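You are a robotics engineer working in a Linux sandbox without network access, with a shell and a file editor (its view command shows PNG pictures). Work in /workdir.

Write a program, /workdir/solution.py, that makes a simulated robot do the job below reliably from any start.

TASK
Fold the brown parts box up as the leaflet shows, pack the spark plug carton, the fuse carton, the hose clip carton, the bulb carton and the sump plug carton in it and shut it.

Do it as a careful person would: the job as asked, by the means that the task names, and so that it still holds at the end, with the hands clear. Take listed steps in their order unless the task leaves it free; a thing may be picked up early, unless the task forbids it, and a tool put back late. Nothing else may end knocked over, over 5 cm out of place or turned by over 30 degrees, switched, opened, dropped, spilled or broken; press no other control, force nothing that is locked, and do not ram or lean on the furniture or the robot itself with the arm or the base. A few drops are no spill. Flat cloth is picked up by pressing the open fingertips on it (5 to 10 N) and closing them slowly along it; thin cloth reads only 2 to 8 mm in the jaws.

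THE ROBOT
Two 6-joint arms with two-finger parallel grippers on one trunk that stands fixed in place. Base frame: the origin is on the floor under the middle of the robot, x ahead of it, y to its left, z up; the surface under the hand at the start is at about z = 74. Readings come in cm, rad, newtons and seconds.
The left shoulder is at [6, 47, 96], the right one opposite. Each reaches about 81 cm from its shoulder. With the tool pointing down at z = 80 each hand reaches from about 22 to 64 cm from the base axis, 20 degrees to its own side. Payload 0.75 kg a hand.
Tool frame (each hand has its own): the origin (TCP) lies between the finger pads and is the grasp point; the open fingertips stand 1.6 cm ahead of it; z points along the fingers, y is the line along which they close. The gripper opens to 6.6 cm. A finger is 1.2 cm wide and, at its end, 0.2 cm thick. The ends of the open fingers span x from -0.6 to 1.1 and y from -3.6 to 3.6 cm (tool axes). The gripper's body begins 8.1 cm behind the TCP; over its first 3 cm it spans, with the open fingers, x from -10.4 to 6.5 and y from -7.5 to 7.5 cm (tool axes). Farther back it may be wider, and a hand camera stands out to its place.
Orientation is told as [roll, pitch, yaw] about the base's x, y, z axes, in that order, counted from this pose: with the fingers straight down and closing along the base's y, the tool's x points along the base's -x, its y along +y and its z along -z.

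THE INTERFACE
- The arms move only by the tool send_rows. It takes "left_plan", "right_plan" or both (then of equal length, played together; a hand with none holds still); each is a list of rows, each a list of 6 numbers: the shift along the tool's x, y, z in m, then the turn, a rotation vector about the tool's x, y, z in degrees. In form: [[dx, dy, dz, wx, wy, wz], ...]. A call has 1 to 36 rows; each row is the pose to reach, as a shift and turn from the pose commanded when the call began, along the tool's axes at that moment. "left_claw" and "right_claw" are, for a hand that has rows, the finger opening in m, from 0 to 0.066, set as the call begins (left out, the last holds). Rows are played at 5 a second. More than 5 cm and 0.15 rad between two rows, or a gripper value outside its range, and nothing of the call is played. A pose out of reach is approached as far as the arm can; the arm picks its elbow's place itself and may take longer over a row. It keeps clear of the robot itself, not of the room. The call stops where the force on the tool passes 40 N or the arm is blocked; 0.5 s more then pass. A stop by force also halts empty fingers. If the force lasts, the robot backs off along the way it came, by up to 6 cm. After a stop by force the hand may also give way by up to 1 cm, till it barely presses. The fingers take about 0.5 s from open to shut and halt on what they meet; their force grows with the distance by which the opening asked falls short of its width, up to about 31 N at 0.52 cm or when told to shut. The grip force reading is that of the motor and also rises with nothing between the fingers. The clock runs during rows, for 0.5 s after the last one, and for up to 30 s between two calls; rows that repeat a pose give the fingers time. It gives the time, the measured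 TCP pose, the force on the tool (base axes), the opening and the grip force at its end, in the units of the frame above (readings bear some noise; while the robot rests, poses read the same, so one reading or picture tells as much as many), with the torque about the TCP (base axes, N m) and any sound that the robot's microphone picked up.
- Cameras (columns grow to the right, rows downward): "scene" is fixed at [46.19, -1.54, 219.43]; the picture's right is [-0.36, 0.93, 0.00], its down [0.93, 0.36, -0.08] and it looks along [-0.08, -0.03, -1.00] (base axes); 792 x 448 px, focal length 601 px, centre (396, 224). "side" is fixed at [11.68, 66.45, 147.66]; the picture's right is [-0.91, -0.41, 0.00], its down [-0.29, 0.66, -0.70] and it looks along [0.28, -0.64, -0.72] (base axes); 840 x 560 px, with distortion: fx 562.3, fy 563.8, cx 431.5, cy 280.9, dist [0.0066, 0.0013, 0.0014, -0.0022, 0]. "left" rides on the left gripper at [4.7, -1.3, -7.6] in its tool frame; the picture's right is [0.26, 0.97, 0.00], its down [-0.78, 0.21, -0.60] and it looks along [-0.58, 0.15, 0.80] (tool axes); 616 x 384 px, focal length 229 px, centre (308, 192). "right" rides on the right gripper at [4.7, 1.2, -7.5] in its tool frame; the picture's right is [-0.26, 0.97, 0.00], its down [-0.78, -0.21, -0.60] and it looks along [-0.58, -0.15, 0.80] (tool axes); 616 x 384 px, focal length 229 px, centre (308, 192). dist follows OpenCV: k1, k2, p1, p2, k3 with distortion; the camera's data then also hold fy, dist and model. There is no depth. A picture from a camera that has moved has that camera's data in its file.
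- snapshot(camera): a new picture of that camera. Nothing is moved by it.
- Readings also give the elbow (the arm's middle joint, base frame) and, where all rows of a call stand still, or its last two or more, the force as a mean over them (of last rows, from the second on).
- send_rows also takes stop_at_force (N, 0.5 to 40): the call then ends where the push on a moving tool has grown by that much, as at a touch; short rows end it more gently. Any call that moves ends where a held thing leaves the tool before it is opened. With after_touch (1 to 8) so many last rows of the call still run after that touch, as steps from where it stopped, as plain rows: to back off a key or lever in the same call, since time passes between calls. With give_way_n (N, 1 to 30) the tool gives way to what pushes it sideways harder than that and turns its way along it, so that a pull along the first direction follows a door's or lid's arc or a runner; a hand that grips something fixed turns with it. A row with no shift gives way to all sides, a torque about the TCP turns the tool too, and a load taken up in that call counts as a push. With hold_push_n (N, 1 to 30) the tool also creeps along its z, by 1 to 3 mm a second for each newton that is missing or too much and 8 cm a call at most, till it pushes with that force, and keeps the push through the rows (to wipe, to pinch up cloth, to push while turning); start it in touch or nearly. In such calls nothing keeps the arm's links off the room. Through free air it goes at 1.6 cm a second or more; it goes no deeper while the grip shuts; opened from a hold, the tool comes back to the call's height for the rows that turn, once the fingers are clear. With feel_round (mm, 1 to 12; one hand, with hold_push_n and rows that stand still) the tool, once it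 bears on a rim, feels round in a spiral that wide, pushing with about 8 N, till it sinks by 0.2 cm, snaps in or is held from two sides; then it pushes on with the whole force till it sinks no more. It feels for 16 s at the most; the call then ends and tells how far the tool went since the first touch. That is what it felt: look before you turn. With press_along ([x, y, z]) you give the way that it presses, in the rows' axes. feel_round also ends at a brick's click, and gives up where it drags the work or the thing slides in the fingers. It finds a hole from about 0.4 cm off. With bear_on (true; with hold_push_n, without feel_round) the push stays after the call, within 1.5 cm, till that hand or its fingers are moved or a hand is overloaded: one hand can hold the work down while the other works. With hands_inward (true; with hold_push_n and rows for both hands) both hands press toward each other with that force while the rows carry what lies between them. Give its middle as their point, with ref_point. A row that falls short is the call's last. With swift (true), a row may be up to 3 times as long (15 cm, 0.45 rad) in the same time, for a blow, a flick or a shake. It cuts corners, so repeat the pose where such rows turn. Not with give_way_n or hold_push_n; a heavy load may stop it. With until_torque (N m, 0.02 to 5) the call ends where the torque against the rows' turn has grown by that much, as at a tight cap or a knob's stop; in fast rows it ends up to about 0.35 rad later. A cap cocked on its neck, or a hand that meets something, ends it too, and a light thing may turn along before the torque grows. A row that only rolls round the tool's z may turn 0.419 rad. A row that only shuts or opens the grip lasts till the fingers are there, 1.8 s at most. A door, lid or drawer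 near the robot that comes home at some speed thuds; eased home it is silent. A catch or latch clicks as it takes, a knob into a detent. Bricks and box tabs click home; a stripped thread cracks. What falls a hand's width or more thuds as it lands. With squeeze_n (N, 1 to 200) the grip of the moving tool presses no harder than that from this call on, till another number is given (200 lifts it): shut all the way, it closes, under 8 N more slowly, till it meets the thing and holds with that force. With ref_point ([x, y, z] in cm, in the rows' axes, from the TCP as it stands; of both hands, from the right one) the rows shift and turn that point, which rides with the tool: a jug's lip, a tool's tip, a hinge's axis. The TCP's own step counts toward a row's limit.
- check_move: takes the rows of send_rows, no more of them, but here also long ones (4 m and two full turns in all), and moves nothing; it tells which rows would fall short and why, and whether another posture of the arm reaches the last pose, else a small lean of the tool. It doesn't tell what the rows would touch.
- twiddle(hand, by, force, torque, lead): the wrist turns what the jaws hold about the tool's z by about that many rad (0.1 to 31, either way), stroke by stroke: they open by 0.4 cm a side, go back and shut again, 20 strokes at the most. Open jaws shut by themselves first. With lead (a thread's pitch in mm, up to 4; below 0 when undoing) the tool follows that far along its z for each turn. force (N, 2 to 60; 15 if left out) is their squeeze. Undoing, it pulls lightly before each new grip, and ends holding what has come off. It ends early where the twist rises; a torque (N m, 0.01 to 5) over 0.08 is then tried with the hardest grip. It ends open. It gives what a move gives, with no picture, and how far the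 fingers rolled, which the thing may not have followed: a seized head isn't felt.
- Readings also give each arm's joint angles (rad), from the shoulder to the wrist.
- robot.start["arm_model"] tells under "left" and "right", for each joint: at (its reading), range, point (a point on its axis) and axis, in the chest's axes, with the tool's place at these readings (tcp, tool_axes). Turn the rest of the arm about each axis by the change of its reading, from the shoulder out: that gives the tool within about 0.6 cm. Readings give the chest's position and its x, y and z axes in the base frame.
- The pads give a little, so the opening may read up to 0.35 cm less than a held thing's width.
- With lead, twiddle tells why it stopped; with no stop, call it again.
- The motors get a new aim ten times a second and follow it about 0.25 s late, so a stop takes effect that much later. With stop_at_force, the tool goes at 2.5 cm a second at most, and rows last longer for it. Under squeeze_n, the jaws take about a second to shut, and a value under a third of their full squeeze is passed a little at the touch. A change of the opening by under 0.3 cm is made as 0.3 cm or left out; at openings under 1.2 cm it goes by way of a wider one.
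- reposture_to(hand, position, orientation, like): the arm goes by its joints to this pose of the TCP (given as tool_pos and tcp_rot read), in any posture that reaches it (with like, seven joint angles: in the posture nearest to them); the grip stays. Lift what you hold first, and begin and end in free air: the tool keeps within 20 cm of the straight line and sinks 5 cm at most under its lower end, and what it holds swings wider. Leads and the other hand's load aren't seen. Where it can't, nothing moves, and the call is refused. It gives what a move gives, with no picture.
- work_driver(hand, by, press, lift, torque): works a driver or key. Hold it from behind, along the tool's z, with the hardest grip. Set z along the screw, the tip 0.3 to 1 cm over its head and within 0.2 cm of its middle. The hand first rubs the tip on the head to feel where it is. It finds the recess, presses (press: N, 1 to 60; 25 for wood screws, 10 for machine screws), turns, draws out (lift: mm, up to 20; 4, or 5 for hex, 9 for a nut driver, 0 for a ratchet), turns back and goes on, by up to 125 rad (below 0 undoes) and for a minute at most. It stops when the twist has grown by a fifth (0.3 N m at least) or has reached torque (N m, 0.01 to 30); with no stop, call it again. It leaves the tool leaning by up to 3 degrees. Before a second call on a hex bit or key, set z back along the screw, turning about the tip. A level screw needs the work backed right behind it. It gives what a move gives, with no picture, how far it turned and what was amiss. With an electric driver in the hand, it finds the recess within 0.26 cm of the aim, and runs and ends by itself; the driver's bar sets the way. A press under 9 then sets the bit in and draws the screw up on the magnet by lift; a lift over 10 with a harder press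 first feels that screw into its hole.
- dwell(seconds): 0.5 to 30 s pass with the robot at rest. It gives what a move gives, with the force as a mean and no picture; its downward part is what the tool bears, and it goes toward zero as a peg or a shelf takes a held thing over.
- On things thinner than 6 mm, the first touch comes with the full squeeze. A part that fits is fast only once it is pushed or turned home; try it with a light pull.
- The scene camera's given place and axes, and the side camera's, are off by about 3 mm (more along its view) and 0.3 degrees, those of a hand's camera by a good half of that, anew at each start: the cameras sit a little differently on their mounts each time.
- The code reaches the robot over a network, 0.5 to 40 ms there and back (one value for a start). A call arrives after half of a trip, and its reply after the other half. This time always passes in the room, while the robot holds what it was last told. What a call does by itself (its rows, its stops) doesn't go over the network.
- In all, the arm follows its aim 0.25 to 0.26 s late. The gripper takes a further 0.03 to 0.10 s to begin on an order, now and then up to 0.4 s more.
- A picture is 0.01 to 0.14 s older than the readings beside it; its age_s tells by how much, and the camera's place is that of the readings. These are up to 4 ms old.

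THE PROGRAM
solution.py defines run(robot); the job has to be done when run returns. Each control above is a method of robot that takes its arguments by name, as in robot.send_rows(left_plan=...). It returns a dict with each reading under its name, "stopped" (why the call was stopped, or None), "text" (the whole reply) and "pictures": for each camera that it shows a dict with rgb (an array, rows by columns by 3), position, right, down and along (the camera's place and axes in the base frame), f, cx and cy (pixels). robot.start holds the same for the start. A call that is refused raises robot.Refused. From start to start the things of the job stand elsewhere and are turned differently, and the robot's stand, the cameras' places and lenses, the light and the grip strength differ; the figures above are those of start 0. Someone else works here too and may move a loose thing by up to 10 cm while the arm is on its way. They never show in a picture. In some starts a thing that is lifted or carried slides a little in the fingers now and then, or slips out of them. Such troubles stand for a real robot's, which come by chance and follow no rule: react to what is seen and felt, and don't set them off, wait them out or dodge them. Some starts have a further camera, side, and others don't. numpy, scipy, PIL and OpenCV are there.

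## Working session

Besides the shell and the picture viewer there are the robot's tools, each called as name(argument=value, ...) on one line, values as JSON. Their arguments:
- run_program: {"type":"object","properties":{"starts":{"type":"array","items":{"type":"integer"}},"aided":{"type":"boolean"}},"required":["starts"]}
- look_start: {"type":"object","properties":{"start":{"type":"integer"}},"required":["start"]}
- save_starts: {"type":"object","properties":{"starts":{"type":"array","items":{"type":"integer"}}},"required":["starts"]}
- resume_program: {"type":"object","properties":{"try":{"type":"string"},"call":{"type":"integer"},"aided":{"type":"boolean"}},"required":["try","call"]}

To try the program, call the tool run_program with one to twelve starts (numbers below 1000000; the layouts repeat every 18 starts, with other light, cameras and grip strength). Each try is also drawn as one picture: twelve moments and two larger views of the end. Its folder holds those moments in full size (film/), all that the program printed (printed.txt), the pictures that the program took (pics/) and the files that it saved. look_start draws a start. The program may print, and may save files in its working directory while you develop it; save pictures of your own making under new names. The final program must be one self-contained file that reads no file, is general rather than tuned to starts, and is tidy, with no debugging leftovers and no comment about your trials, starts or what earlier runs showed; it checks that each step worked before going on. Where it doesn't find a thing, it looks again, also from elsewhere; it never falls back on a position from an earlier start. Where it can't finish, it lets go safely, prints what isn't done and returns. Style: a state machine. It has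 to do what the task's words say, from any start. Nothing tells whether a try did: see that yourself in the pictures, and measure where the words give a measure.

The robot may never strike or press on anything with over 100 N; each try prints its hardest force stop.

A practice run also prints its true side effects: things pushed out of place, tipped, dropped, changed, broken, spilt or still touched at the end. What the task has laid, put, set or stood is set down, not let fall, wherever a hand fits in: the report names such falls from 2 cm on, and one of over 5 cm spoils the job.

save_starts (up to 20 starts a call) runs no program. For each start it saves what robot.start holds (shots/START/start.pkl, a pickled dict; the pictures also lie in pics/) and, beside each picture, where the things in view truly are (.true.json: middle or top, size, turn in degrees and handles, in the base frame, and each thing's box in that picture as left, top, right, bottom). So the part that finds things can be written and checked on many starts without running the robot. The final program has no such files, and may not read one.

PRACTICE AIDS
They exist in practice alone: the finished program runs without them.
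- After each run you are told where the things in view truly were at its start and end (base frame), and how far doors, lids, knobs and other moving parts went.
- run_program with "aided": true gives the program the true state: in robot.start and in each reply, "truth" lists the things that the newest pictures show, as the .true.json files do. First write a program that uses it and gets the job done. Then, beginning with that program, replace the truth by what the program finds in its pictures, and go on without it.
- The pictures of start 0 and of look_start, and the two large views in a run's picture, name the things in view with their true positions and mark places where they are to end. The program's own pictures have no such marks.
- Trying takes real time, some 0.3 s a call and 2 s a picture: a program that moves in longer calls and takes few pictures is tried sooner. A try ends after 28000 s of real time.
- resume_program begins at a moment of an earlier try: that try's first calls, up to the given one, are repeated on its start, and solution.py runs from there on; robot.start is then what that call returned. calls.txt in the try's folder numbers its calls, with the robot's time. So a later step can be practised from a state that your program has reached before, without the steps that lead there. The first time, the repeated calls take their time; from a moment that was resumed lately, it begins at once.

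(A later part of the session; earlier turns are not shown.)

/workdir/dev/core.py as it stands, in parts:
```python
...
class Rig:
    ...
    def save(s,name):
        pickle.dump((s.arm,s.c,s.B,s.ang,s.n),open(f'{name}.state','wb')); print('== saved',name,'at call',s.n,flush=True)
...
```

```bash
cd /workdir; cat src/d_workplace.py
```

```text
# ---------------------------------------------------------------- moving about the bench

NO_PUSH = np.zeros(3)
# Where the box is worked on, with y toward the front arm's side, and where hands come low around it.
Place = namedtuple('Place', 'x y room')
FOLDING_PLACE = Place(40.3, 3.6, (((-19, 19), (-24, 26)), ((-3.5, 10), (-34, 0)), ((-4.5, 4.5), (0, 38))))
PACKING_PLACE = Place(35.5, 2.5, (((-4.5, 4.5), (0, 43)),))
ROOM_FOR_BLANK = (((-17.5, 17.5), (-15.5, 27)), ((-12, 12), (-21, 33.5)))
# Offset from the blank's middle, lean away from the arm, lean across, and roll, for the left hand.
CALIBRATION_VIEWS = (((-3, 10, 15), 0.3, 0, 0), ((2, 8, 10), 0.5, 0.4, 70), ((-6, 6, 10), 0, -0.4, -70),
                     ((-3, 2, 10), 0.6, -0.3, -20), ((-2, 6, 9), 0.7, -0.6, 60), ((-4, 14, 11), 0, 0.3, 30))


class Workplace(Rig):
    """Knows where things are, and moves the hands in the box frame.

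    The front arm is the one on the front wall's side, the rear arm the one on the lid's.
    """

    def __init__(self, robot):
        super().__init__(robot)
        self.box = self.bench = self.leaflet = None
        self.cartons = [Carton(name) for name in CARTONS]
        self.packed = []

    @property
    def front(self):
        return self.arms[self.box.mirror < 0]

    @property
    def rear(self):
        return self.arms[self.box.mirror > 0]

    def other(self, arm):
        return self.arms[arm is self.arms[0]]

    def tool(self, point, fingers, x=X, finger=None, gap=OPEN, depth=1.6):
        """The pose that brings to a point the middle between the fingers, or the finger on one side."""
        axes = self.box.axes
        R = frame(axes @ fingers, axes @ x)
        y = 0 if finger is None else gap / 2 * np.sign(R[:, 1] @ axes @ finger)
        return Pose(self.box.world(point) - R @ [FINGERTIP[0], y, depth], R)

    def plan(self, arm, poses, push=None, **how):
        return arm.line(poses, push=None if push is None else self.box.axes @ push, **how)

    def go(self, arm, poses, push=None, **how):
        self.play(self.plan(arm, poses, push, **how))

    def swing(self, arm, pose, **how):
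        self.play(arm.swing(pose, **how))

    def rise(self, arm, height, **how):
        self.go(arm, [arm.raised(arm.goal, height)], step=2.5, **how)

    def draw_back(self, arm, distance, **how):
        self.go(arm, [Pose(arm.goal.p - arm.goal.R[:, 2] * distance, arm.goal.R)], step=2.5, **how)

    def relax(self, arm):
        self.go(arm, [arm.goal], NO_PUSH, rest=2)

    def reach(self, arm, pose, above, claw, tolerance=0.15):
        """Come down on a pose from above and settle there."""
        self.swing(arm, arm.raised(pose, above), claw=claw)
        self.go(arm, [pose], step=2, rest=1, learn=True)
        self.settle(arm, tolerance)

    def pinch(self, arm, what, widest=0.6):
        self.go(arm, [arm.goal], claw=0, rest=4)
        if not 0.08 < arm.gap < widest:
            raise Trouble(f'the fingers missed the {what}')

    def stand_by(self, arm):
        """Wait above the arm's own end of the blank."""
        y, height = (-18, 11) if arm is self.front else (27, 11 + 22 * sin(self.box.angle['back']))
        self.swing(arm, self.tool((0, y, height), lean(22, y * Y)))

    def hold_down(self, arm, y, tilt=30):
        """Press on the middle line of the box with closed fingers, so that it stays put."""
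        def fingertips(z):
            return self.tool((0, y, z), lean(tilt, -Y if arm is self.front else Y))

        self.stand_by(self.other(arm))
        self.swing(arm, fingertips(9.5), claw=0, rest=1)
        self.check_box_unmoved()
        self.go(arm, [fingertips(1.5)], step=2, rest=1, learn=True)
        self.settle(arm, 0.3)
        self.go(arm, [fingertips(0.4)], step=0.3, rest=1)
        self.go(arm, [arm.goal], -22 * Z, rest=2)

    def let_go(self, arm, height=9):
        self.relax(arm)
        self.rise(arm, height)

    def stow(self, *arms):
        """Take hands out over the bench's ends, where they hide nothing."""
        for arm in arms:
            if arm.goal.p[2] < TABLE + 22:
                self.rise(arm, TABLE + 22 - arm.goal.p[2])
        self.play(*(arm.swing(Pose(vec(20, 66 * arm.side, 104), TOOL_DOWN), claw=OPEN) for arm in arms))

    def obstacles(self, but=None, box=None):
        others = [each.points() for each in self.cartons if each is not but]
        return cKDTree(np.vstack([(box or self.box).surface()] + others))

    def crowding(self, arm, pose, gap, obstacles):
        """By how much the gripper comes too near to anything, at a pose and on the way down to it."""
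        poses = [arm.raised(pose, height) for height in (3, 7)] + [pose]
        if not all(arm.reaches(each, 0.06) for each in poses):
            return math.inf
        shape = np.tile(gripper_points(gap), (len(poses), 1))
        points = np.vstack([each.p + gripper_points(gap) @ each.R.T for each in poses])
        (x, _, z), up = points.T, FINGERTIP[2] - shape[:, 2]
        on_leaflet = self.leaflet[map_index(points + X * (1.5 - 0.8 * (z - TABLE))[:, None])]
        distance = np.min([obstacles.query(points, distance_upper_bound=2)[0],
                           np.hypot((x - PLATFORM_EDGE).clip(0), (z - PLATFORM_TOP).clip(0)) - 0.3,
                           np.linalg.norm((points - arm.shoulder)[:, :2], axis=1) - 11,
                           np.where(up > 2, z - TABLE - 0.6, 2), np.where(on_leaflet, -1, 2)], 0)
        return np.max(0.35 + 0.07 * up.clip(0, 10) - distance)

    def pressing(self, arm, tracks, obstacles):
        """Poses in which the closed fingertips' lower corner presses along the first of some tracks that it can.

        The obstacles are given for the beginning, the middle and the end of the way.
        """
        for points, tilt, swing in product(tracks, (22, 32, 10, 42, 50), (0, 30, -30, 60, -60, 90, -90)):
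            R = frame(lean(tilt, rot(Z * math.radians(swing)) @ (arm.shoulder - points[0]) * [1, 1, 0]), -X)
            corner = FINGERTIP - X * FINGER_HALF_WIDTH * np.clip(4 * R[2, 0], -1, 1)
            poses = [Pose(point - R @ corner, R) for point in points]
            if all(self.crowding(arm, Pose(p + 0.3 * Z, R), 0, near) < 0.1 and arm.inverse(Pose(p, R))[4] > 0.35
                   for (p, _), near in zip((poses[0], poses[len(poses) // 2], poses[-1]), obstacles)):
                return poses
        raise Trouble(f'the {arm.name} hand cannot press at {np.round(tracks[0][0]).tolist()}')

    # ---- seeing

    def overviews(self):
        """Pictures of the bench: from the fixed cameras, then from the hands, which must be stowed."""
        yield self.scene_picture()
        if 'side' in self.gains:
            yield self.picture('side')
        for arm in self.arms:
            for x, y in ((32, 40), (50, 36), (38, 14)):
                pose = Pose(vec(x, y * arm.side, TABLE), frame(lean(20, arm.side * Y), -X))
                self.swing(arm, arm.raised(pose, 24), claw=OPEN, rest=2)
                yield self.hand_picture(arm)
            self.stow(arm)

    def find_blank(self):
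        self.bench, self.leaflet = bench_maps(self.scene_picture())
        for picture in self.overviews():
            box = Box(vec(FOLDING_PLACE.x, 0, TABLE), math.pi)
            if box.search(picture, np.radians(np.arange(0, 360, 3))):
                self.box = Box(box.centre, box.yaw)
                if self.box.fit([picture], shift=(2, 4)) > 0.5:
                    return
        raise Trouble('the blank is not to be seen')

    def sight_blank(self, arm):
        """Locate the hand's camera against the blank from several poses, and its fingertips."""
        views, pictures = [], []
        for offset, away, across, roll in CALIBRATION_VIEWS:
            point = self.box.centre + vec(*offset) * [1, arm.side, 1]
            out = unit((point - arm.shoulder) * [1, 1, 0])
            axes = frame(-Z + out * away + np.cross(Z, out) * across * arm.side,
                         rot(Z * math.radians(roll * arm.side)) @ -out)
            self.swing(arm, arm.raised(Pose(point, axes), 0), claw=OPEN, rest=2)
            picture = self.hand_picture(arm)
            pictures.append(picture)
            expected = picture.project(arm.pose.p + FINGERTIP_CORNERS @ arm.pose.R.T)
            picture.slack = (2, 8)
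            if self.box.fit([picture], shift=(1e-3, 1e-3), reaches=(40, 30, 20, 12, 8, 5, 4, 3, 3)) > 0.45:
                views.append((arm.q, picture))
        self.stow(arm)
        if len(views) < 4:
            raise Trouble(f'the {arm.name} camera does not find the blank')
        return views, fingertip_pixels(pictures, expected)

    def calibrate_on_blank(self):
        shift, turn = self.calibrate([self.sight_blank(arm) for arm in self.arms])
        self.box.centre, self.box.yaw = rot(Z * turn) @ self.box.centre + shift, self.box.yaw + turn
        scene = self.scene_picture()
        scene.slack = (0.35, 0.3)
        if self.box.fit([scene], shift=(1e-3, 1e-3), reaches=(8, 6, 4, 3, 3)) < 0.5:
            raise Trouble('the blank has been moved')
        self.scene_pose = scene.pose

    def find_cartons(self):
        """Locate every carton that is not packed yet; the hands must be stowed."""
        missing = [carton for carton in self.cartons if carton not in self.packed]
        for picture in self.overviews():
            missing = [carton for carton in missing if not carton.search(picture, self.bench)]
            if not missing:
                return self.stow_all()
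        raise Trouble(f'the {missing[0].name} carton is not to be seen')

    def stow_all(self, but=None):
        out = [arm for arm in self.arms if arm is not but and abs(arm.goal.p[1]) < 62]
        if out:
            self.stow(*out)

    def look(self, ranges=None, viewer=None):
        """Update the box's pose, and the angles of the hinges named with the range each may be in.

        If an angle stays in doubt, the viewer, a free hand, looks again from higher up.
        """
        ranges, pictures = ranges or {}, []
        for again in (False, True):
            if again:
                self.rise(viewer, 7, claw=OPEN, rest=1)
            pictures += [self.hand_picture(arm) for arm in self.arms if abs(arm.goal.p[1]) < 45]
            pictures.append(self.scene_picture())
            if self.box.fit(pictures, ignore=ranges) < 0.3:
                self.find_box_again(pictures, ranges)
            lead = min([self.box.scan(pictures, hinge, *span) for hinge, span in ranges.items()], default=99)
            self.box.fit(pictures, loose=ranges, reaches=(5, 4, 3))
            if lead > 5 or viewer is None:
                break
        return self.box.angle

    def check_box_unmoved(self):
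        centre, yaw = self.box.centre, self.box.yaw
        self.look()
        if np.linalg.norm(self.box.centre - centre) + 15 * abs(wrap(self.box.yaw - yaw)) > 2.5:
            raise Trouble('the box has been moved')

    def find_box_again(self, pictures, ranges):
        for picture in pictures[::-1]:
            box = copy.deepcopy(self.box)
            if (box.search(picture, box.yaw + np.radians(np.arange(-45, 46, 3)))
                    and box.fit(pictures, ignore=ranges, shift=(2, 5)) > 0.3):
                self.box = box
                return
        raise Trouble('the box is not to be seen')

    # ---- shifting the box

    def placed(self, place, share=1.0):
        """A copy of the box that has come a share of the way to a place, square to the robot."""
        box = copy.deepcopy(self.box)
        box.centre = box.centre + share * (vec(place.x, place.y * box.mirror, TABLE) - box.centre)
        box.yaw += share * wrap(math.pi * (box.mirror > 0) - box.yaw)
        return box

    def is_at(self, place, slack):
        """Whether the box is square, and near enough to a place."""
        goal = self.placed(place)
        off = vec(*(goal.centre - self.box.centre)[:2], math.degrees(goal.yaw - self.box.yaw))
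        return (abs(off) < slack * vec(1.0, 1.1, 3.0)).all()

    def drag_box(self, place):
        """Press a fingertip of each hand on the card and slide it to a place."""
        boxes = [self.placed(place, share) for share in np.linspace(0, 1, 13)]
        obstacles = [self.obstacles(box=box) for box in boxes[::6]]
        front = (-3, 0, 3) if self.box.angle['front'] > 5 else (-15, -10, -3)
        front, rear = ((-3,), (5,)) if self.box.angle['back'] > 5 else (front, (24, 17, 10))
        paths = {arm: self.pressing(arm, [[box.world((0, y, CARD)) for box in boxes] for y in choices], obstacles)
                 for arm, choices in ((self.front, front), (self.rear, rear))}
        for arm, path in paths.items():
            self.swing(arm, arm.raised(path[0], 10), claw=0)
        self.look()
        if np.linalg.norm(self.box.centre - boxes[0].centre) > 1.5:
            return
        self.play(*(arm.line([arm.raised(path[0], 1)], step=2, rest=1, learn=True) for arm, path in paths.items()))
        self.play(*(arm.line(path[:1], step=0.3, rest=2, push=-8 * Z) for arm, path in paths.items()))
        ways = {arm: (path[-1].p - path[0].p) / max(0.7, np.linalg.norm(path[-1].p - path[0].p))
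                for arm, path in paths.items()}
        self.play(*(arm.line(path[1:] + [Pose(path[-1].p + 0.3 * ways[arm], path[-1].R)], step=2, rest=1,
                             push=5 * ways[arm] - 11 * Z) for arm, path in paths.items()))
        self.box = boxes[-1]
        self.play(*(arm.line([arm.goal], rest=2, push=NO_PUSH) for arm in paths))
        self.play(*(arm.line([arm.raised(arm.goal, 11)], step=2.5) for arm in paths))
        self.look()

    def room_needed(self, place):
        """Map of where the blank slides on its way to a place, and where the hands come low there."""
        needed = np.zeros(MAP_POINTS.shape[:2], bool)
        for share in np.linspace(0, 1, 9):
            local = self.placed(place, share).local(MAP_POINTS)
            for (x0, x1), (y0, y1) in ROOM_FOR_BLANK + place.room * int(share):
                needed |= (local[..., 0] > x0) & (local[..., 0] < x1) & (local[..., 1] > y0) & (local[..., 1] < y1)
        return needed
```

```bash
cd /workdir; cat src/c_motion.py
```

```text
# ---------------------------------------------------------------- the arms

OPEN = 6.6
FINGERTIP = vec(0.25, 0, 1.6)
FINGER_HALF_WIDTH = 0.6
FINGERTIP_CORNERS = np.array([(0.85, -OPEN / 2, 1.6), (0.85, OPEN / 2, 1.6)])
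TOOL_DOWN = np.diag([-1.0, 1.0, -1.0])
LINKS = np.array([(0, 0, 0), (5.955, 0, 30), (0, 0, 30), (0, 0, 0), (0, 0, 0), (0, 0, 19.97)])
JOINT_RANGE = np.array([(-3.05, 3.05), (-1.81, 1.22), (0.04, 3.1), (-3.05, 3.05), (-1.83, 2.19), (-3.05, 3.05)])
STIFFNESS = vec(43, 265, 227, 30, 80, 20)  # N m / rad
SAG = vec(0, 0.00185, 0.0015, 0.01, 0.0035, 0)  # rad per N m of the arm's own weight
FRICTION = vec(0.0045, 0.002, 0.007, 0.003, 0.0025, 0.003)  # rad by which a joint trails its aim
FRICTION_GAIN = vec(0, 0.001, 0, 0, 0, 0)

Plan = namedtuple('Plan', 'arm rows claw push learn')


def gripper_points(gap):
    """Points on the gripper in its tool frame: rail, both cameras, wrist and fingers."""
    blocks = (((-1.5, 2), (-7.5, 7.5), (-10, -7.2)), ((2, 6.8), (-2.6, 2.6), (-10, -7.2)),
              ((-11.2, -6.5), (-2.2, 2.2), (-13.3, -9)), ((-3, 3), (-3, 3), (-22, -10)))
    fingers = [(0.25 + across * min(0.6 + 0.32 * up, 2.7),
                side * (gap / 2 + 0.07 * up + outer * min(0.2 + 0.43 * up, 2.4)), 1.6 - up)
               for up in np.arange(0, 8.9, 0.55) for across in (-1, 0, 1) for side in (-1, 1) for outer in (0, 1)]
    return np.vstack([grid(*block, step=1.5) for block in blocks] + [fingers])


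class Arm:
    """One arm: its kinematics, its calibration, and aims that make up for its soft joints."""

    def __init__(self, name, reply):
        self.name, self.side = name, 1 if name == 'left' else -1
        self.shoulder = vec(6, 47 * self.side, 96)
        self.joint_axes = np.array([-self.side * Z, Y, Y, -self.side * Z, Y, -self.side * Z])
        self.offset = np.zeros(6)  # true joint angles less the readings
        self.mount = np.zeros(6)  # shift and turn of the camera on the tool
        self.read(reply)
        self.restart()

    def read(self, reply):
        turn = Rotation.from_euler('xyz', reply[self.name + '_tcp_rot']).as_matrix()
        self.reading = Pose(vec(*reply[self.name + '_tool_pos']), turn @ TOOL_DOWN)
        self.q = np.delete(reply[self.name + '_joint angles'], 2)
        implied = self.inverse(self.reading)
        if implied is not None and abs(implied - self.q).max() < 0.004:
            self.q = (self.q + implied) / 2
        self.force = vec(*reply[self.name + '_ft_force'])
        self.gap = reply[self.name + '_finger_gap']

    def restart(self):
        """Take the place where the arm stands as its aim, as the robot does after a stop."""
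        self.wanted, self.goal = self.q, self.pose
        self.sent = self.q + self.lag(self.q, 0)
        self.bias, self.heading, self.push = np.zeros(6), np.zeros(6), np.zeros(3)
        self.learned = np.zeros(6)  # the part of the bias that has not been played yet

    def chain(self, q):
        """The tool's pose, and each joint's axis and a point on it."""
        p, R, axes, pivots = self.shoulder, np.eye(3), [], []
        for angle, axis, link in zip(q, self.joint_axes, LINKS):
            axes.append(R @ axis)
            pivots.append(p)
            R = R @ rot(axis * angle)
            p = p + R @ link
        return Pose(p, R), np.array(axes), np.array(pivots)

    def forward(self, q):
        return self.chain(q)[0]

    @property
    def pose(self):
        return self.forward(self.q + self.offset)

    def wrist(self, pose):
        return pose.p - pose.R @ LINKS[5] - self.shoulder

    def inverse(self, pose):
        wrist, upper, lower = self.wrist(pose), np.linalg.norm(LINKS[1]), LINKS[2, 2]
        bend = (wrist @ wrist - upper ** 2 - lower ** 2) / (2 * upper * lower)
        if abs(bend) > 1:
            return None
        bend, crook = math.acos(bend), math.atan2(LINKS[1, 0], LINKS[1, 2])
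        swing = math.atan2(wrist[1], wrist[0])
        tip = (math.atan2(math.hypot(*wrist[:2]), wrist[2]) - crook
               - math.atan2(lower * math.sin(bend), upper + lower * math.cos(bend)))
        M = (rot(Z * swing) @ rot(Y * (tip + bend + crook))).T @ pose.R
        return vec(swing, tip, bend + crook, math.atan2(M[1, 2], M[0, 2]), math.acos(np.clip(M[2, 2], -1, 1)),
                   math.atan2(M[2, 1], -M[2, 0])) * self.joint_axes.sum(1)

    def reaches(self, pose, margin=0.0):
        q = self.inverse(pose)
        low, high = JOINT_RANGE.T + self.offset
        return q is not None and ((q > low + margin) & (q < high - margin)).all()

    def solve(self, pose):
        """Joint readings at which the tool truly has a pose."""
        if not self.reaches(pose):
            raise Trouble(f'the {self.name} arm cannot reach {np.round(pose.p).tolist()}')
        return self.inverse(pose) - self.offset

    def raised(self, pose, height):
        """A pose lifted by a height, and drawn toward the shoulder if it would be too far."""
        wrist = self.wrist(pose) + Z * height
        excess = max(0, math.hypot(*wrist[:2]) - math.sqrt(58 ** 2 - wrist[2] ** 2))
        return Pose(pose.p + Z * height - unit(wrist * [1, 1, 0]) * excess, pose.R)

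    def lag(self, q, heading):
        """How far the joints stay behind their aims, by weight and by friction."""
        (p, R), axes, pivots = self.chain(q)
        load = np.zeros(6)
        for mass, centre, joints in ((1.2, pivots[2], 2), (0.9, pivots[3], 3), (0.9, p - R @ [1, 0, 12], 6)):
            load[:joints] += mass * 0.098 * np.cross(axes[:joints], centre - pivots[:joints])[:, 2]
        return SAG * load + heading * (FRICTION + FRICTION_GAIN * abs(load))

    def aim(self, q, push):
        """Joint aims that bring the arm to q and let its fingertips push with a force there."""
        self.heading = np.clip(self.heading + (q - self.wanted) / 0.002, -1, 1)
        self.wanted = q
        (p, R), axes, pivots = self.chain(q)
        torque = np.cross(axes, p + R @ FINGERTIP - pivots) @ push / 100
        aims = q + self.lag(q, self.heading) + self.bias + torque / STIFFNESS
        return aims.clip(JOINT_RANGE[:, 0] + 0.012, JOINT_RANGE[:, 1] - 0.012)

    def line(self, poses, step=1.0, turn=0.1, rest=0, claw=None, push=None, learn=False):
        """Plan straight moves through poses, so many cm and rad a row, then some rows of rest."""
        rows, a = [], self.goal
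        for b in poses:
            count = math.ceil(max(1, np.linalg.norm(b.p - a.p) / step, turn_between(a.R, b.R) / turn))
            whole = rotvec(a.R.T @ b.R)
            for share in np.arange(1, count + 1) / count:
                rows.append(self.solve(Pose(a.p + (b.p - a.p) * share, a.R @ rot(whole * share))))
            a = b
        self.goal = a
        return Plan(self, rows + rows[-1:] * rest, claw, push, learn)

    def swing(self, pose, rest=0, claw=None):
        """Plan a move through free air in which all joints turn evenly."""
        followed = self.q + self.lag(self.q, self.heading)
        if not self.push.any() and np.linalg.norm(self.forward(followed).p - self.forward(self.sent).p) > 1.1:
            self.sent = followed  # the robot has cut an aim short
        way = self.solve(pose) - self.wanted
        poses = [self.forward(self.wanted + way * k / 8) for k in range(9)]
        count = math.ceil(8 * max(max(np.linalg.norm(a.p - b.p) / 3.5, turn_between(a.R, b.R) / 0.125, 0.1)
                                  for a, b in zip(poses, poses[1:])))
        self.goal, self.bias = pose, np.zeros(6)
        rows = [self.wanted + way * min(1, k / count) for k in range(1, count + rest + 1)]
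        return Plan(self, rows, claw, np.zeros(3), False)

    def camera(self, on_tool, q):
        """The camera's true pose, from its told pose in the tool frame and the joint readings."""
        p, R = self.forward(q + self.offset)
        return Pose(p + R @ (on_tool.p + self.mount[:3]), R @ rot(self.mount[3:]) @ on_tool.R)


class Rig:
    """Plays the arms' plans on the robot and takes its pictures."""

    def __init__(self, robot):
        self.robot = robot
        self.arms = [Arm(name, robot.start) for name in HANDS]
        self.gains = {camera: white_balance(data) for camera, data in robot.start['pictures'].items()}
        self.scene_pose = None
        self.carrying = None  # the arm that holds a carton, and the pose in which it took it

    def take(self, reply):
        for arm in self.arms:
            arm.read(reply)
        return reply

    def dwell(self, seconds):
        self.take(self.robot.dwell(seconds=seconds))

    def reposture(self, arm, position):
        """Go to a place with the fingers down; afterwards the arm's aim is known exactly."""
        q = arm.inverse(Pose(position, TOOL_DOWN))
        self.take(self.robot.reposture_to(hand=arm.name, position=position.tolist(), orientation=[0, 0, 0],
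                                          like=np.insert(q, 2, 0).tolist()))
        arm.restart()
        arm.sent = q

    def play(self, *plans, **options):
        count = max(len(plan.rows) for plan in plans)
        before = {plan.arm: plan.arm.q for plan in plans}
        aims = []
        for arm, rows, _, push, _ in plans:
            change = 0 if push is None else push - arm.push
            pushes = [arm.push + change * min(1, (k + 1) / min(count, 3)) for k in range(count)]
            aims.append([arm.sent] + [arm.aim(rows[min(k, len(rows) - 1)], pushes[k]) for k in range(count)])
            arm.push = arm.push + change
        rows = self.subdivide(list(before), np.array(aims).swapaxes(0, 1))
        options.update({plan.arm.name + '_claw': plan.claw / 100 for plan in plans if plan.claw is not None})
        while rows:
            rows = rows[self.send(list(before), rows[:36], options):]
        for arm, *_, learn in plans:
            trailing = (abs(arm.q - before[arm]) > 0.004) & (abs(arm.heading) > 0.9)
            arm.learned = 0.8 * (arm.wanted - arm.q) * trailing * learn
            arm.bias += arm.learned

    @staticmethod
    def subdivide(arms, aims):
        """Rows of joint aims, with rows put in where a step is longer than the robot takes."""
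        rows = []
        for a, b in zip(aims, aims[1:]):
            for count in range(1, 40):
                between = [a + (b - a) * k / count for k in range(count + 1)]
                poses = [[arm.forward(row[k]) for row in between] for k, arm in enumerate(arms)]
                if all(np.linalg.norm(m.p - n.p) < 4.5 and turn_between(m.R, n.R) < 0.14
                       for each in poses for m, n in zip(each, each[1:])):
                    break
            rows += between[1:]
        return rows

    def send(self, arms, rows, options):
        """Send rows of joint aims as one call; tell how many of them are done with."""
        plans = {}
        for k, arm in enumerate(arms):
            p, R = arm.forward(arm.sent)
            plans[arm.name + '_plan'] = [vec(*R.T @ (pose.p - p) / 100, *np.degrees(rotvec(R.T @ pose.R))).tolist()
                                         for pose in (arm.forward(row[k]) for row in rows)]
        reply = self.take(self.robot.send_rows(**plans, **options))
        for k, arm in enumerate(arms):
            arm.sent = rows[-1][k]
        if not reply['stopped']:
            return len(rows)
        lost_hold = 'left the tool' in reply['text']
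        if self.carrying or not lost_hold:
            for arm in self.arms:
                arm.restart()
            raise Trouble(reply['stopped'])
        aims = np.array([arm.sent for arm in self.arms])
        for arm in self.arms:
            arm.sent = arm.q + arm.lag(arm.q, 0)
        done = int(re.search(r'in row (\d+)', reply['text'])[1])
        aims[[self.arms.index(arm) for arm in arms]] = rows[min(done, len(rows)) - 1]
        self.send(self.arms, self.subdivide(self.arms, np.array([[arm.sent for arm in self.arms], aims]))[:36], {})
        return done

    def settle(self, arm, tolerance):
        """Shift the aims until the arm's readings meet its goal."""
        for _ in range(3):
            if np.linalg.norm(arm.pose.p - arm.goal.p) < tolerance:
                return
            if arm.force[2] > 14 and arm.pose.p[2] > arm.goal.p[2] + 0.4:
                raise Trouble(f'the {arm.name} hand has come down on something')
            short = arm.wanted - arm.q
            behind = short * arm.heading > 0
            beyond = ~behind & (abs(short) > 0.0012)
            arm.bias += short * (behind + 0.7 * beyond) - arm.learned
            arm.heading = np.where(beyond, np.sign(short), arm.heading)
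            self.play(Plan(arm, [arm.wanted] * 2, None, None, False))

    def picture(self, camera, **known):
        return Picture(self.robot.snapshot(camera=camera)['pictures'][camera], self.gains[camera], **known)

    def hand_picture(self, arm):
        picture = self.picture(arm.name)
        (p, R), (eye, axes) = arm.reading, picture.pose
        picture.on_tool = Pose(R.T @ (eye - p), R.T @ axes)
        picture.pose = arm.camera(picture.on_tool, arm.q)
        picture.slack = (0.5, 1.2) if np.linalg.norm(arm.push) > 3 else (0.15, 0.4)
        return picture

    def scene_picture(self):
        return self.picture('scene', pose=self.scene_pose, slack=(0.03, 0.03))

    def calibrate(self, sightings):
        """Fit joint offsets and camera mounts to each arm's sightings of the blank.

        Gives the shift and the turn about the origin's vertical by which the blank was misplaced.
        """
        def errors(values):
            shift, turn = vec(*values[24:26], 0), rot(Z * values[26])
            parts = [values / np.concatenate([np.repeat([0.03, 0.2, 0.004], [6, 3, 3])] * 2 + [[0.7, 0.7, 0.007]])]
            for arm, own, (views, tips) in zip(self.arms, values[:24].reshape(2, 12), sightings):
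                arm.offset, arm.mount = own[:6], own[6:]
                for q, picture in views:
                    p, R = arm.camera(picture.on_tool, q)
                    parts += [(p - turn @ picture.pose.p - shift) / 0.08, rotvec(R @ (turn @ picture.pose.R).T) / 0.004]
                lens = copy.copy(picture)
                lens.pose = Pose(picture.on_tool.p + own[6:9], rot(own[9:]) @ picture.on_tool.R)
                parts.append((lens.project(FINGERTIP_CORNERS) - tips).ravel() / 0.8)
            return np.concatenate(parts)

        values = least_squares(errors, np.zeros(27), loss='soft_l1', f_scale=2, x_scale='jac').x
        if np.median(abs(errors(values))) > 1.5:
            raise Trouble('the hand cameras disagree about the blank')
        for arm in self.arms:
            arm.goal = arm.forward(arm.wanted + arm.offset)
        return vec(*values[24:26], 0), values[26]
```

```bash
cd /workdir; ls runs/090_start265 runs/090_start265/pics runs/090_start265/film | head -80; cat runs/090_start265/calls.txt | sed -n '45,68p' | cut -c1-220
```

```text
runs/090_start265:
calls.txt
film
film.png
log.pkl
out.txt
pics
printed.txt
solution.py
states.pkl
trace.txt

runs/090_start265/film:
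00_0s.png
01_5s.png
02_13s.png
03_40s.png
04_55s.png
05_66s.png
06_72s.png
07_88s.png
08_102s.png
09_121s.png
10_134s.png
11_143s.png

runs/090_start265/pics:
000_left.json
000_left.png
000_right.json
000_right.png
000_scene.json
000_scene.png
000_side.json
000_side.png
004_scene.json
004_scene.png
005_scene.json
005_scene.png
008_left.json
008_left.png
010_left.json
010_left.png
013_left.json
013_left.png
015_left.json
015_left.png
018_left.json
018_left.png
020_left.json
020_left.png
026_right.json
026_right.png
028_right.json
028_right.png
031_right.json
031_right.png
033_right.json
033_right.png
036_right.json
036_right.png
038_right.json
038_right.png
042_scene.json
042_scene.png
043_scene.json
043_scene.png
047_left.json
047_left.png
060_left.json
060_left.png
064_left.json
064_left.png
077_left.json
077_left.png
081_left.json
081_left.png
084_left.json
084_left.png
094_left.json
45 95.9 s send_rows
46 97.0 s send_rows
47 98.9 s send_rows
48 98.9 s snapshot
49 101.8 s send_rows
50 102.9 s send_rows
51 102.9 s snapshot
52 104.0 s send_rows
53 105.1 s send_rows
54 106.0 s send_rows
55 107.0 s send_rows
56 107.9 s send_rows
57 109.4 s send_rows
58 110.6 s send_rows
59 114.5 s send_rows
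60 115.6 s send_rows
61 117.6 s send_rows
62 117.6 s snapshot
63 119.6 s send_rows
64 120.7 s send_rows
65 120.7 s snapshot
66 125.0 s send_rows
67 126.1 s send_rows
68 126.1 s snapshot
```

```bash
cd /workdir; cat runs/090_start265/printed.txt | tail -20 | cut -c1-400; cat runs/090_start265/trace.txt | tail -30 | cut -c1-250; python - <<'E'
from PIL import Image
d='runs/090_start265/'
ims=[Image.open(d+p).convert('RGB') for p in ('film/08_102s.png','film/09_121s.png','pics/064_left.png','pics/077_left.png')]
print([i.size for i in ims])
W=max(i.width for i in ims);H=max(i.height for i in ims)
o=Image.new('RGB',(2*W,2*H))
for k,i in enumerate(ims): o.paste(i,(k%2*W,k//2*H))
o.thumbnail((1500,1100)); o.save('dev/v.png')
E
```

```text
43 91 slide l rows 4 goal [-15.52 -21.93   3.98] off [-0.03 -0.11  0.04] F [ 2.81 -1.34  2.2 ] push [0. 0. 0.] gap 0.0
44 92 slide l rows 3 goal [-15.52 -21.93   3.98] off [-0.04 -0.09 -0.07] F [ 3.85 -1.24  9.7 ] push [ 0.  0. -8.] gap 0.0
45 96 slide l rows 18 goal [-10.05 -27.77   3.98] off [ 0.66 -1.39 -1.95] F [-2.44  0.41 -3.  ] push [ 1.23 -1.31 -8.  ] gap 0.0
46 97 slide l rows 3 goal [-10.05 -27.77   3.98] off [ 0.19 -0.86 -0.5 ] F [ 0.8  -0.64 -1.8 ] push [0. 0. 0.] gap 0.0
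47 99 slide l rows 7 goal [ -4.22 -25.87   9.12] off [-0.14 -0.17 -0.05] F [-3.36  0.57  0.  ] push [0. 0. 0.] gap 0.0
49 102 slide l rows 7 goal [-11.34 -23.48  10.79] off [ 0.2  -0.22 -0.24] F [ 4.05 -0.4   0.5 ] push [0. 0. 0.] gap 0.0
50 103 slide l rows 3 goal [-11.34 -23.48  10.79] off [ 0.12 -0.12 -0.18] F [ 4.01 -0.31 -0.1 ] push [0. 0. 0.] gap 0.0
52 104 slide l rows 2 goal [-14.55 -22.65   7.01] off [ 0.06 -0.38 -0.32] F [ 5.38 -1.26  0.4 ] push [0. 0. 0.] gap 0.0
53 105 slide l rows 3 goal [-14.58 -22.64   5.01] off [-0.24 -0.22  0.38] F [ 0.92 -0.92  1.  ] push [0. 0. 0.] gap 0.0
54 106 slide l rows 2 goal [-14.58 -22.64   5.01] off [ 0.32 -0.   -0.63] F [-1.62 -0.01  1.1 ] push [0. 0. 0.] gap 0.0
55 107 slide l rows 2 goal [-14.58 -22.64   5.01] off [ 0.15  0.08 -0.15] F [ 5.   -0.88  0.2 ] push [0. 0. 0.] gap 0.0
56 108 slide l rows 2 goal [-14.58 -22.64   5.01] off [ 0.02  0.24 -0.09] F [ 5.06 -0.75  0.3 ] push [0. 0. 0.] gap 0.0
57 109 slide l rows 5 goal [-15.23 -22.51   4.01] off [0.08 0.24 0.04] F [ 6.5  -0.59  1.  ] push [0. 0. 0.] gap 0.0
58 111 slide l rows 3 goal [-15.23 -22.51   4.01] off [ 0.57  0.05 -1.46] F [-1.15  0.18  0.6 ] push [ 0.  0. -8.] gap 0.0
59 114 slide l rows 17 goal [-13.31 -30.27   4.01] off [ 0.67 -1.82 -1.79] F [-5.58  0.97 -1.6 ] push [ 0.43 -1.75 -8.  ] gap 0.0
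60 116 slide l rows 3 goal [-13.31 -30.27   4.01] off [ 0.28 -0.63 -0.23] F [ 0.33  0.24 -0.9 ] push [0. 0. 0.] gap 0.0
61 118 slide l rows 7 goal [ -9.17 -31.17  10.79] off [-0.08  0.17  0.22] F [-3.92  0.35 -0.7 ] push [0. 0. 0.] gap 0.0
63 120 slide l rows 3 goal [-10.9  -21.75  10.78] off [ 0.17  0.09 -0.08] F [ 3.94 -1.2   0.9 ] push [0. 0. 0.] gap 0.0
64 121 slide l rows 3 goal [-10.9  -21.75  10.78] off [0.09 0.09 0.06] F [4.34 0.47 0.1 ] push [0. 0. 0.] gap 0.0
66 125 slide l rows 14 goal [ 30.4  -29.28  11.4 ] off [-0.13 -0.18  0.02] F [-0.91 -0.15 -0.8 ] push [0. 0. 0.] gap 0.0
67 126 slide l rows 3 goal [ 30.4  -29.28  11.4 ] off [-0.02 -0.16  0.07] F [-0.99  0.57 -1.1 ] push [0. 0. 0.] gap 0.0
69 127 slide l rows 2 goal [ 32.06 -26.66   6.98] off [-0.14 -0.16  0.14] F [-0.57 -0.45  1.4 ] push [0. 0. 0.] gap 0.0
70 128 slide l rows 2 goal [ 32.06 -26.66   4.98] off [-0.03 -0.08 -0.01] F [-0.55 -0.77  1.1 ] push [0. 0. 0.] gap 0.0
71 129 slide l rows 4 goal [ 32.06 -26.66   3.98] off [ 0.11 -0.02  0.03] F [-0.14 -0.71  1.  ] push [0. 0. 0.] gap 0.0
72 130 slide l rows 3 goal [ 32.06 -26.66   3.98] off [ 0.07 -0.03 -0.07] F [-0.61 -0.9  12.1 ] push [ 0.  0. -8.] gap 0.0
73 134 slide l rows 17 goal [ 25.7  -21.81   3.98] off [ 0.25 -0.18 -0.07] F [ 5.83 -5.29 13.5 ] push [-1.43  1.09 -8.  ] gap 0.0
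74 136 slide l rows 3 goal [ 25.7  -21.81   3.98] off [ 0.16 -0.06  0.02] F [ 1.56 -0.66  2.4 ] push [0. 0. 0.] gap 0.0
75 138 slide l rows 7 goal [ 24.35 -24.49  11.4 ] off [ 0.14  0.01 -0.04] F [ 0.71 -0.68 -1.6 ] push [0. 0. 0.] gap 0.0
77 139  l rows 5 goal [ 24.35 -24.49  22.  ] off [ 0.08 -0.22 -0.09] F [ 0.11  0.8  -1.4 ] push [0. 0. 0.] gap 0.0
78 143  l rows 15 goal [ 46.75 -59.57  30.  ] off [ 0.12  0.02 -0.06] F [-0.4 -0.6  0.5] push [0. 0. 0.] gap 6.58
[(640, 400), (640, 400), (616, 384), (616, 384)]
```

View /workdir/dev/v.png

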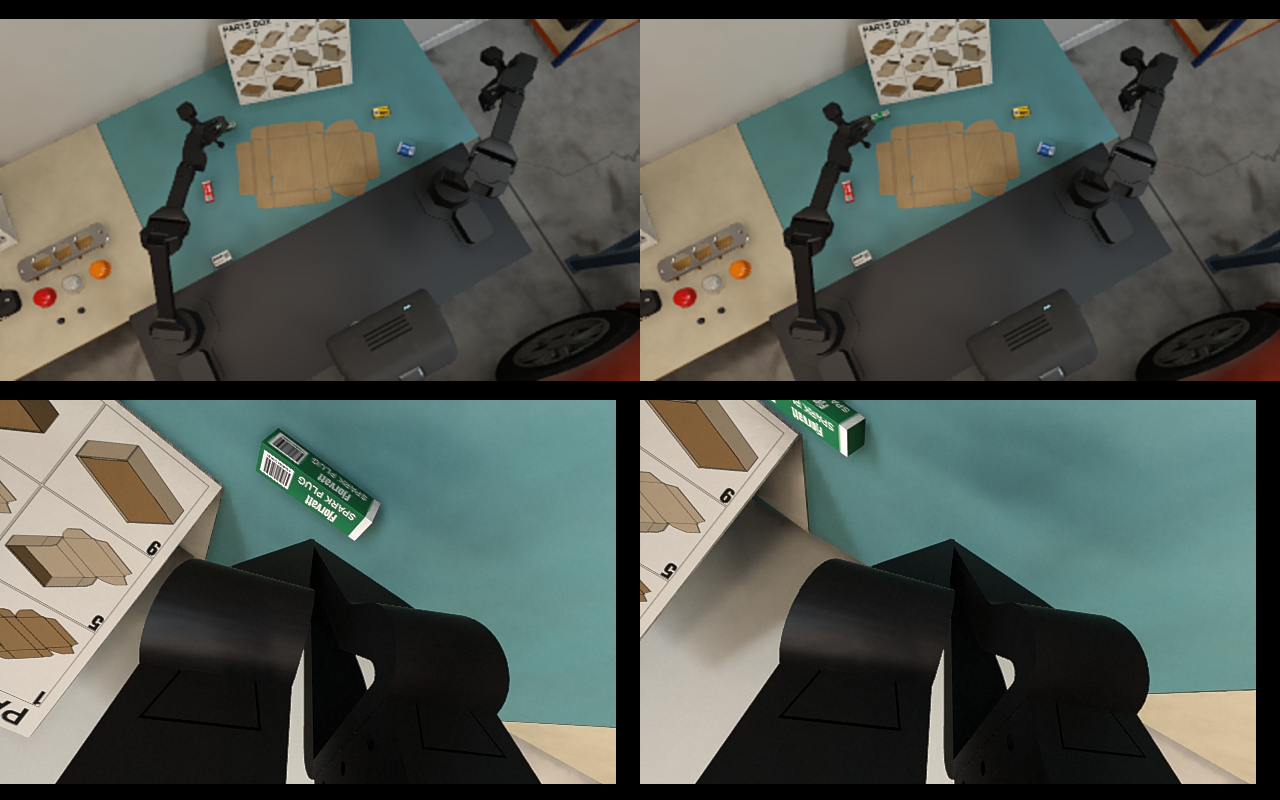

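```bash
cd /workdir; grep -n "pkl" dev/devjob.py; sed -n 1,200p dev/devjob.py
```

```text
28:                        pickle.dump(dict(n=s.n,tag=j.stack[-1] if j.stack else '',cam=cam,pic=y['pictures'][cam],T=dict(s.T)),open('watch.pkl','ab'))
47:        pickle.dump((s.robot.n,tag,d),open('states.pkl','ab'))
49:        f=open(glob.glob(f'/workdir/runs/{run:03d}_start{startno()}/states.pkl')[0],'rb'); st=None
56:        pickle.dump(dict(n=s.robot.n,tag='/'.join(s.stack[-2:]),cam=cam,pic=p.data,pose=tuple(p.pose),slack=p.slack,box=copy.deepcopy(s.box),cartons=copy.deepcopy(s.cartons),T=dict(s.robot.T),fresh=list(s.robot.fresh),arms=copy.deepcopy(s.arms)),open('log.pkl','ab')); return p
98:def loadlog(run,name='log.pkl'):
import sys, pickle, time, traceback, glob, functools, os
sys.path.insert(0,'/workdir/dev')
import sol
from sol import *
np.set_printoptions(precision=2,suppress=True,linewidth=200)
def truth_angles(T,mirror):
    m={'front':'front wall','top':'wall top','inner':'inner wall','back':'back wall','lid':'lid','flap':'lid flap'}
    for s in (1,-1):
        w='right' if s*mirror>0 else 'left'
        for p,q in (('side','side'),('front ear','front ear'),('back ear','back ear'),('wing','lid wing')): m[sided(p,s)]=f'{w} {q}'
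    return {k:T['brown parts box '+v]['now'] for k,v in m.items() if 'brown parts box '+v in T}
class Proxy:
    def __init__(s,r): s.r=r; s.start=r.start; s.Refused=r.Refused; s.n=0; s.T={}; s.fresh={}; s.clock=0; s.job=None; s.watch=None; s.cams=['scene']; s.clicks=0
    def __getattr__(s,name):
        f=getattr(s.r,name)
        def call(**k):
            s.n+=1; x=f(**k); s.clock=x.get('clock',s.clock)
            if x.get('truth'):
                t=x['truth']; s.fresh={a['name']:a for a in (t['things'] if isinstance(t,dict) else t)}; s.T.update(s.fresh)
            if x.get('stopped'): print(f'   !! call {s.n} stopped:',x['stopped'],'|',x['text'][:150].replace('\n',' '))
            for h in re.findall(r'heard:.*',x['text']): print(f'   !! call {s.n}',h); s.clicks+=h.count('click')
            if name!='snapshot':
                j=s.job; extra=''
                if s.watch:
                    new={}
                    for cam in s.cams:
                        y=s.r.snapshot(camera=cam); s.n+=1; t=y['truth']; new.update({a['name']:a for a in (t['things'] if isinstance(t,dict) else t)}); s.T.update(new)
                        pickle.dump(dict(n=s.n,tag=j.stack[-1] if j.stack else '',cam=cam,pic=y['pictures'][cam],T=dict(s.T)),open('watch.pkl','ab'))
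                    t=truth_angles(new,j.box.mirror); b=s.T['brown parts box']
                    extra=f" || {j.box.local(np.array(b['centre']))[:2]} {math.degrees(wrap(math.radians(b['yaw'])-j.box.yaw)):.0f} "+' '.join(f"{t[h]:.1f}" if h in t else '?' for h in s.watch)
                    if s.watch[:3]==['front','top','inner'] and all(h in t for h in s.watch[:3]):
                        P=j.on_inner_wall([t[h] for h in s.watch[:3]],5.17); extra+=f' foot {P[1]:.2f} {P[2]:.2f}'
                with open('trace.txt','a') as o:
                    for a in j.arms:
                        if name=='send_rows' and a.name+'_plan' in k:
                            b=j.box; L=(lambda p:b.local(p)) if b else (lambda p:p); A=b.axes if b else np.eye(3)
                            q=np.delete(x[a.name+'_joint angles'],2); P=a.forward(q+a.offset)
                            o.write(f"{s.n} {s.clock:.0f} {'/'.join(j.stack[-2:])} {a.name[0]} rows {len(k[a.name+'_plan'])} goal {L(a.goal.p)} off {(P.p-a.goal.p)@A} F {np.array(x[a.name+'_ft_force'])@A} push {a.push@A} gap {x[a.name+'_finger_gap']}{extra}\n")
            return x
        return call
class Dev(Job):
    stack=[]
    def __init__(s,robot):
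        p=Proxy(robot); p.start=dict(p.start); p.start.setdefault('pictures',{}); super().__init__(p); p.job=s; s.pics=[]
    def keep(s,tag):
        d={k:v for k,v in s.__dict__.items() if k not in('robot','pics') and not callable(v)}
        pickle.dump((s.robot.n,tag,d),open('states.pkl','ab'))
    def resume(s,run,n):
        f=open(glob.glob(f'/workdir/runs/{run:03d}_start{startno()}/states.pkl')[0],'rb'); st=None
        while True:
            try: k,tag,d=pickle.load(f)
            except EOFError: break
            if k==n: st=d
        s.gains={c:1.0 for c in ('scene','left','right','side')}; s.__dict__.update(st); s.robot.n=n
    def logpic(s,p,cam):
        pickle.dump(dict(n=s.robot.n,tag='/'.join(s.stack[-2:]),cam=cam,pic=p.data,pose=tuple(p.pose),slack=p.slack,box=copy.deepcopy(s.box),cartons=copy.deepcopy(s.cartons),T=dict(s.robot.T),fresh=list(s.robot.fresh),arms=copy.deepcopy(s.arms)),open('log.pkl','ab')); return p
    def hand_picture(s,arm): return s.logpic(super().hand_picture(arm),arm.name)
    def scene_picture(s): return s.logpic(super().scene_picture(),'scene')
    def boxerr(s):
        b=s.robot.T.get('brown parts box'); o=f'box {s.box.centre[:2]} {math.degrees(s.box.yaw):.1f}'
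        if b: o+=f" err {s.box.centre[:2]-b['centre'][:2]} {math.degrees(wrap(s.box.yaw-math.radians(b['yaw']))):.1f}"
        return o
    def look(s,ranges=None,viewer=None,*a,**k):
        r=super().look(ranges,viewer,*a,**k); t=truth_angles(s.robot.T,s.box.mirror)
        print(f'      look@{s.robot.n}',s.boxerr(),' '.join(f"{h}={r[h]:.0f}({t.get(h,'')})" for h in HINGES if h in (ranges or {}) or abs(t.get(h,r[h])-r[h])>7)); return r
    def carterr(s,c):
        t=s.robot.T.get(c.name+' carton'); o=f'{c.name} {c.pose.p} {c.size}'
        if t: o+=f" err {c.pose.p-t['centre']} {(math.degrees(math.atan2(c.pose.R[1,0],c.pose.R[0,0]))-t['yaw']+90)%180-90:.0f} tilt {t.get('tilt')}"
        return o
    def spot(s,arm,c,*a,**k):
        r=super().spot(arm,c,*a,**k); print(f'      spot@{s.robot.n} moved {r:.1f}',s.carterr(c)); return r
    def find_cartons(s):
        super().find_cartons()
        for c in s.cartons: print('      ',s.carterr(c))
    def calibrate_on_blank(s):
        super().calibrate_on_blank(); print('      ',s.boxerr())
        for a in s.arms: print('      ',a.name,np.degrees(a.offset),a.mount[:3],np.degrees(a.mount[3:]))
    def pry(s,*a,**k):
        e=super().pry(*a,**k); print('      ground %.2f'%e.root[2]); return e
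def traced(name):
    def f(s,*a,**k):
        args=[x if isinstance(x,(int,str)) else round(x,1) if isinstance(x,float) else x.name if hasattr(x,'name') else x if type(x) is tuple else '' for x in a]
        print('  '*len(s.stack)+f'{name}{[x for x in args if x!=""] or ""} @{s.robot.n} t={s.robot.clock:.0f}'); s.keep(name)
        s.stack.append(name)
        try: return getattr(Job,name)(s,*a,**k)
        finally: s.stack.pop()
    return f
for name in [x.name.lower() for x in State]+'come_clear take_stock drag_box set_aside slide transfer set_down hold_down start_panel raise_side crease_side turn_front_ear sweep_back_ear raise_front roll_front clamp_front latch_front turn_wing iron_wing crease_flap raise_back sweep_lid tuck_flap press_lid pack_carton'.split():
    if hasattr(Job,name): setattr(Dev,name,traced(name))
def practice(body):
    def run(robot):
        sys.stdout=open('out.txt','w',buffering=1); t0=time.time(); g=Dev(robot)
        try: body(g)
        except SystemError as e: print('ABORT',e)
        except Exception: print(traceback.format_exc()[-1500:])
        g.keep('end'); print('end @%d t=%.0f real %.0f cpu %.0f'%(g.robot.n,g.robot.clock,time.time()-t0,time.process_time()))
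    return run
def loadlog(run,name='log.pkl'):
    f=open(glob.glob(f'/workdir/runs/{run}*/{name}')[0],'rb'); L=[]
    while True:
        try: L.append(pickle.load(f))
        except EOFError: return L

def startno(): return int(os.getcwd().rsplit('start',1)[1])
def watched(g,name,hinges,cams=('scene',)):
    f=getattr(g,name)
    def w(*a,**k):
        g.robot.watch=hinges; g.robot.cams=list(cams)
        try: return f(*a,**k)
        finally: g.robot.watch=None
    setattr(g,name,w)
```

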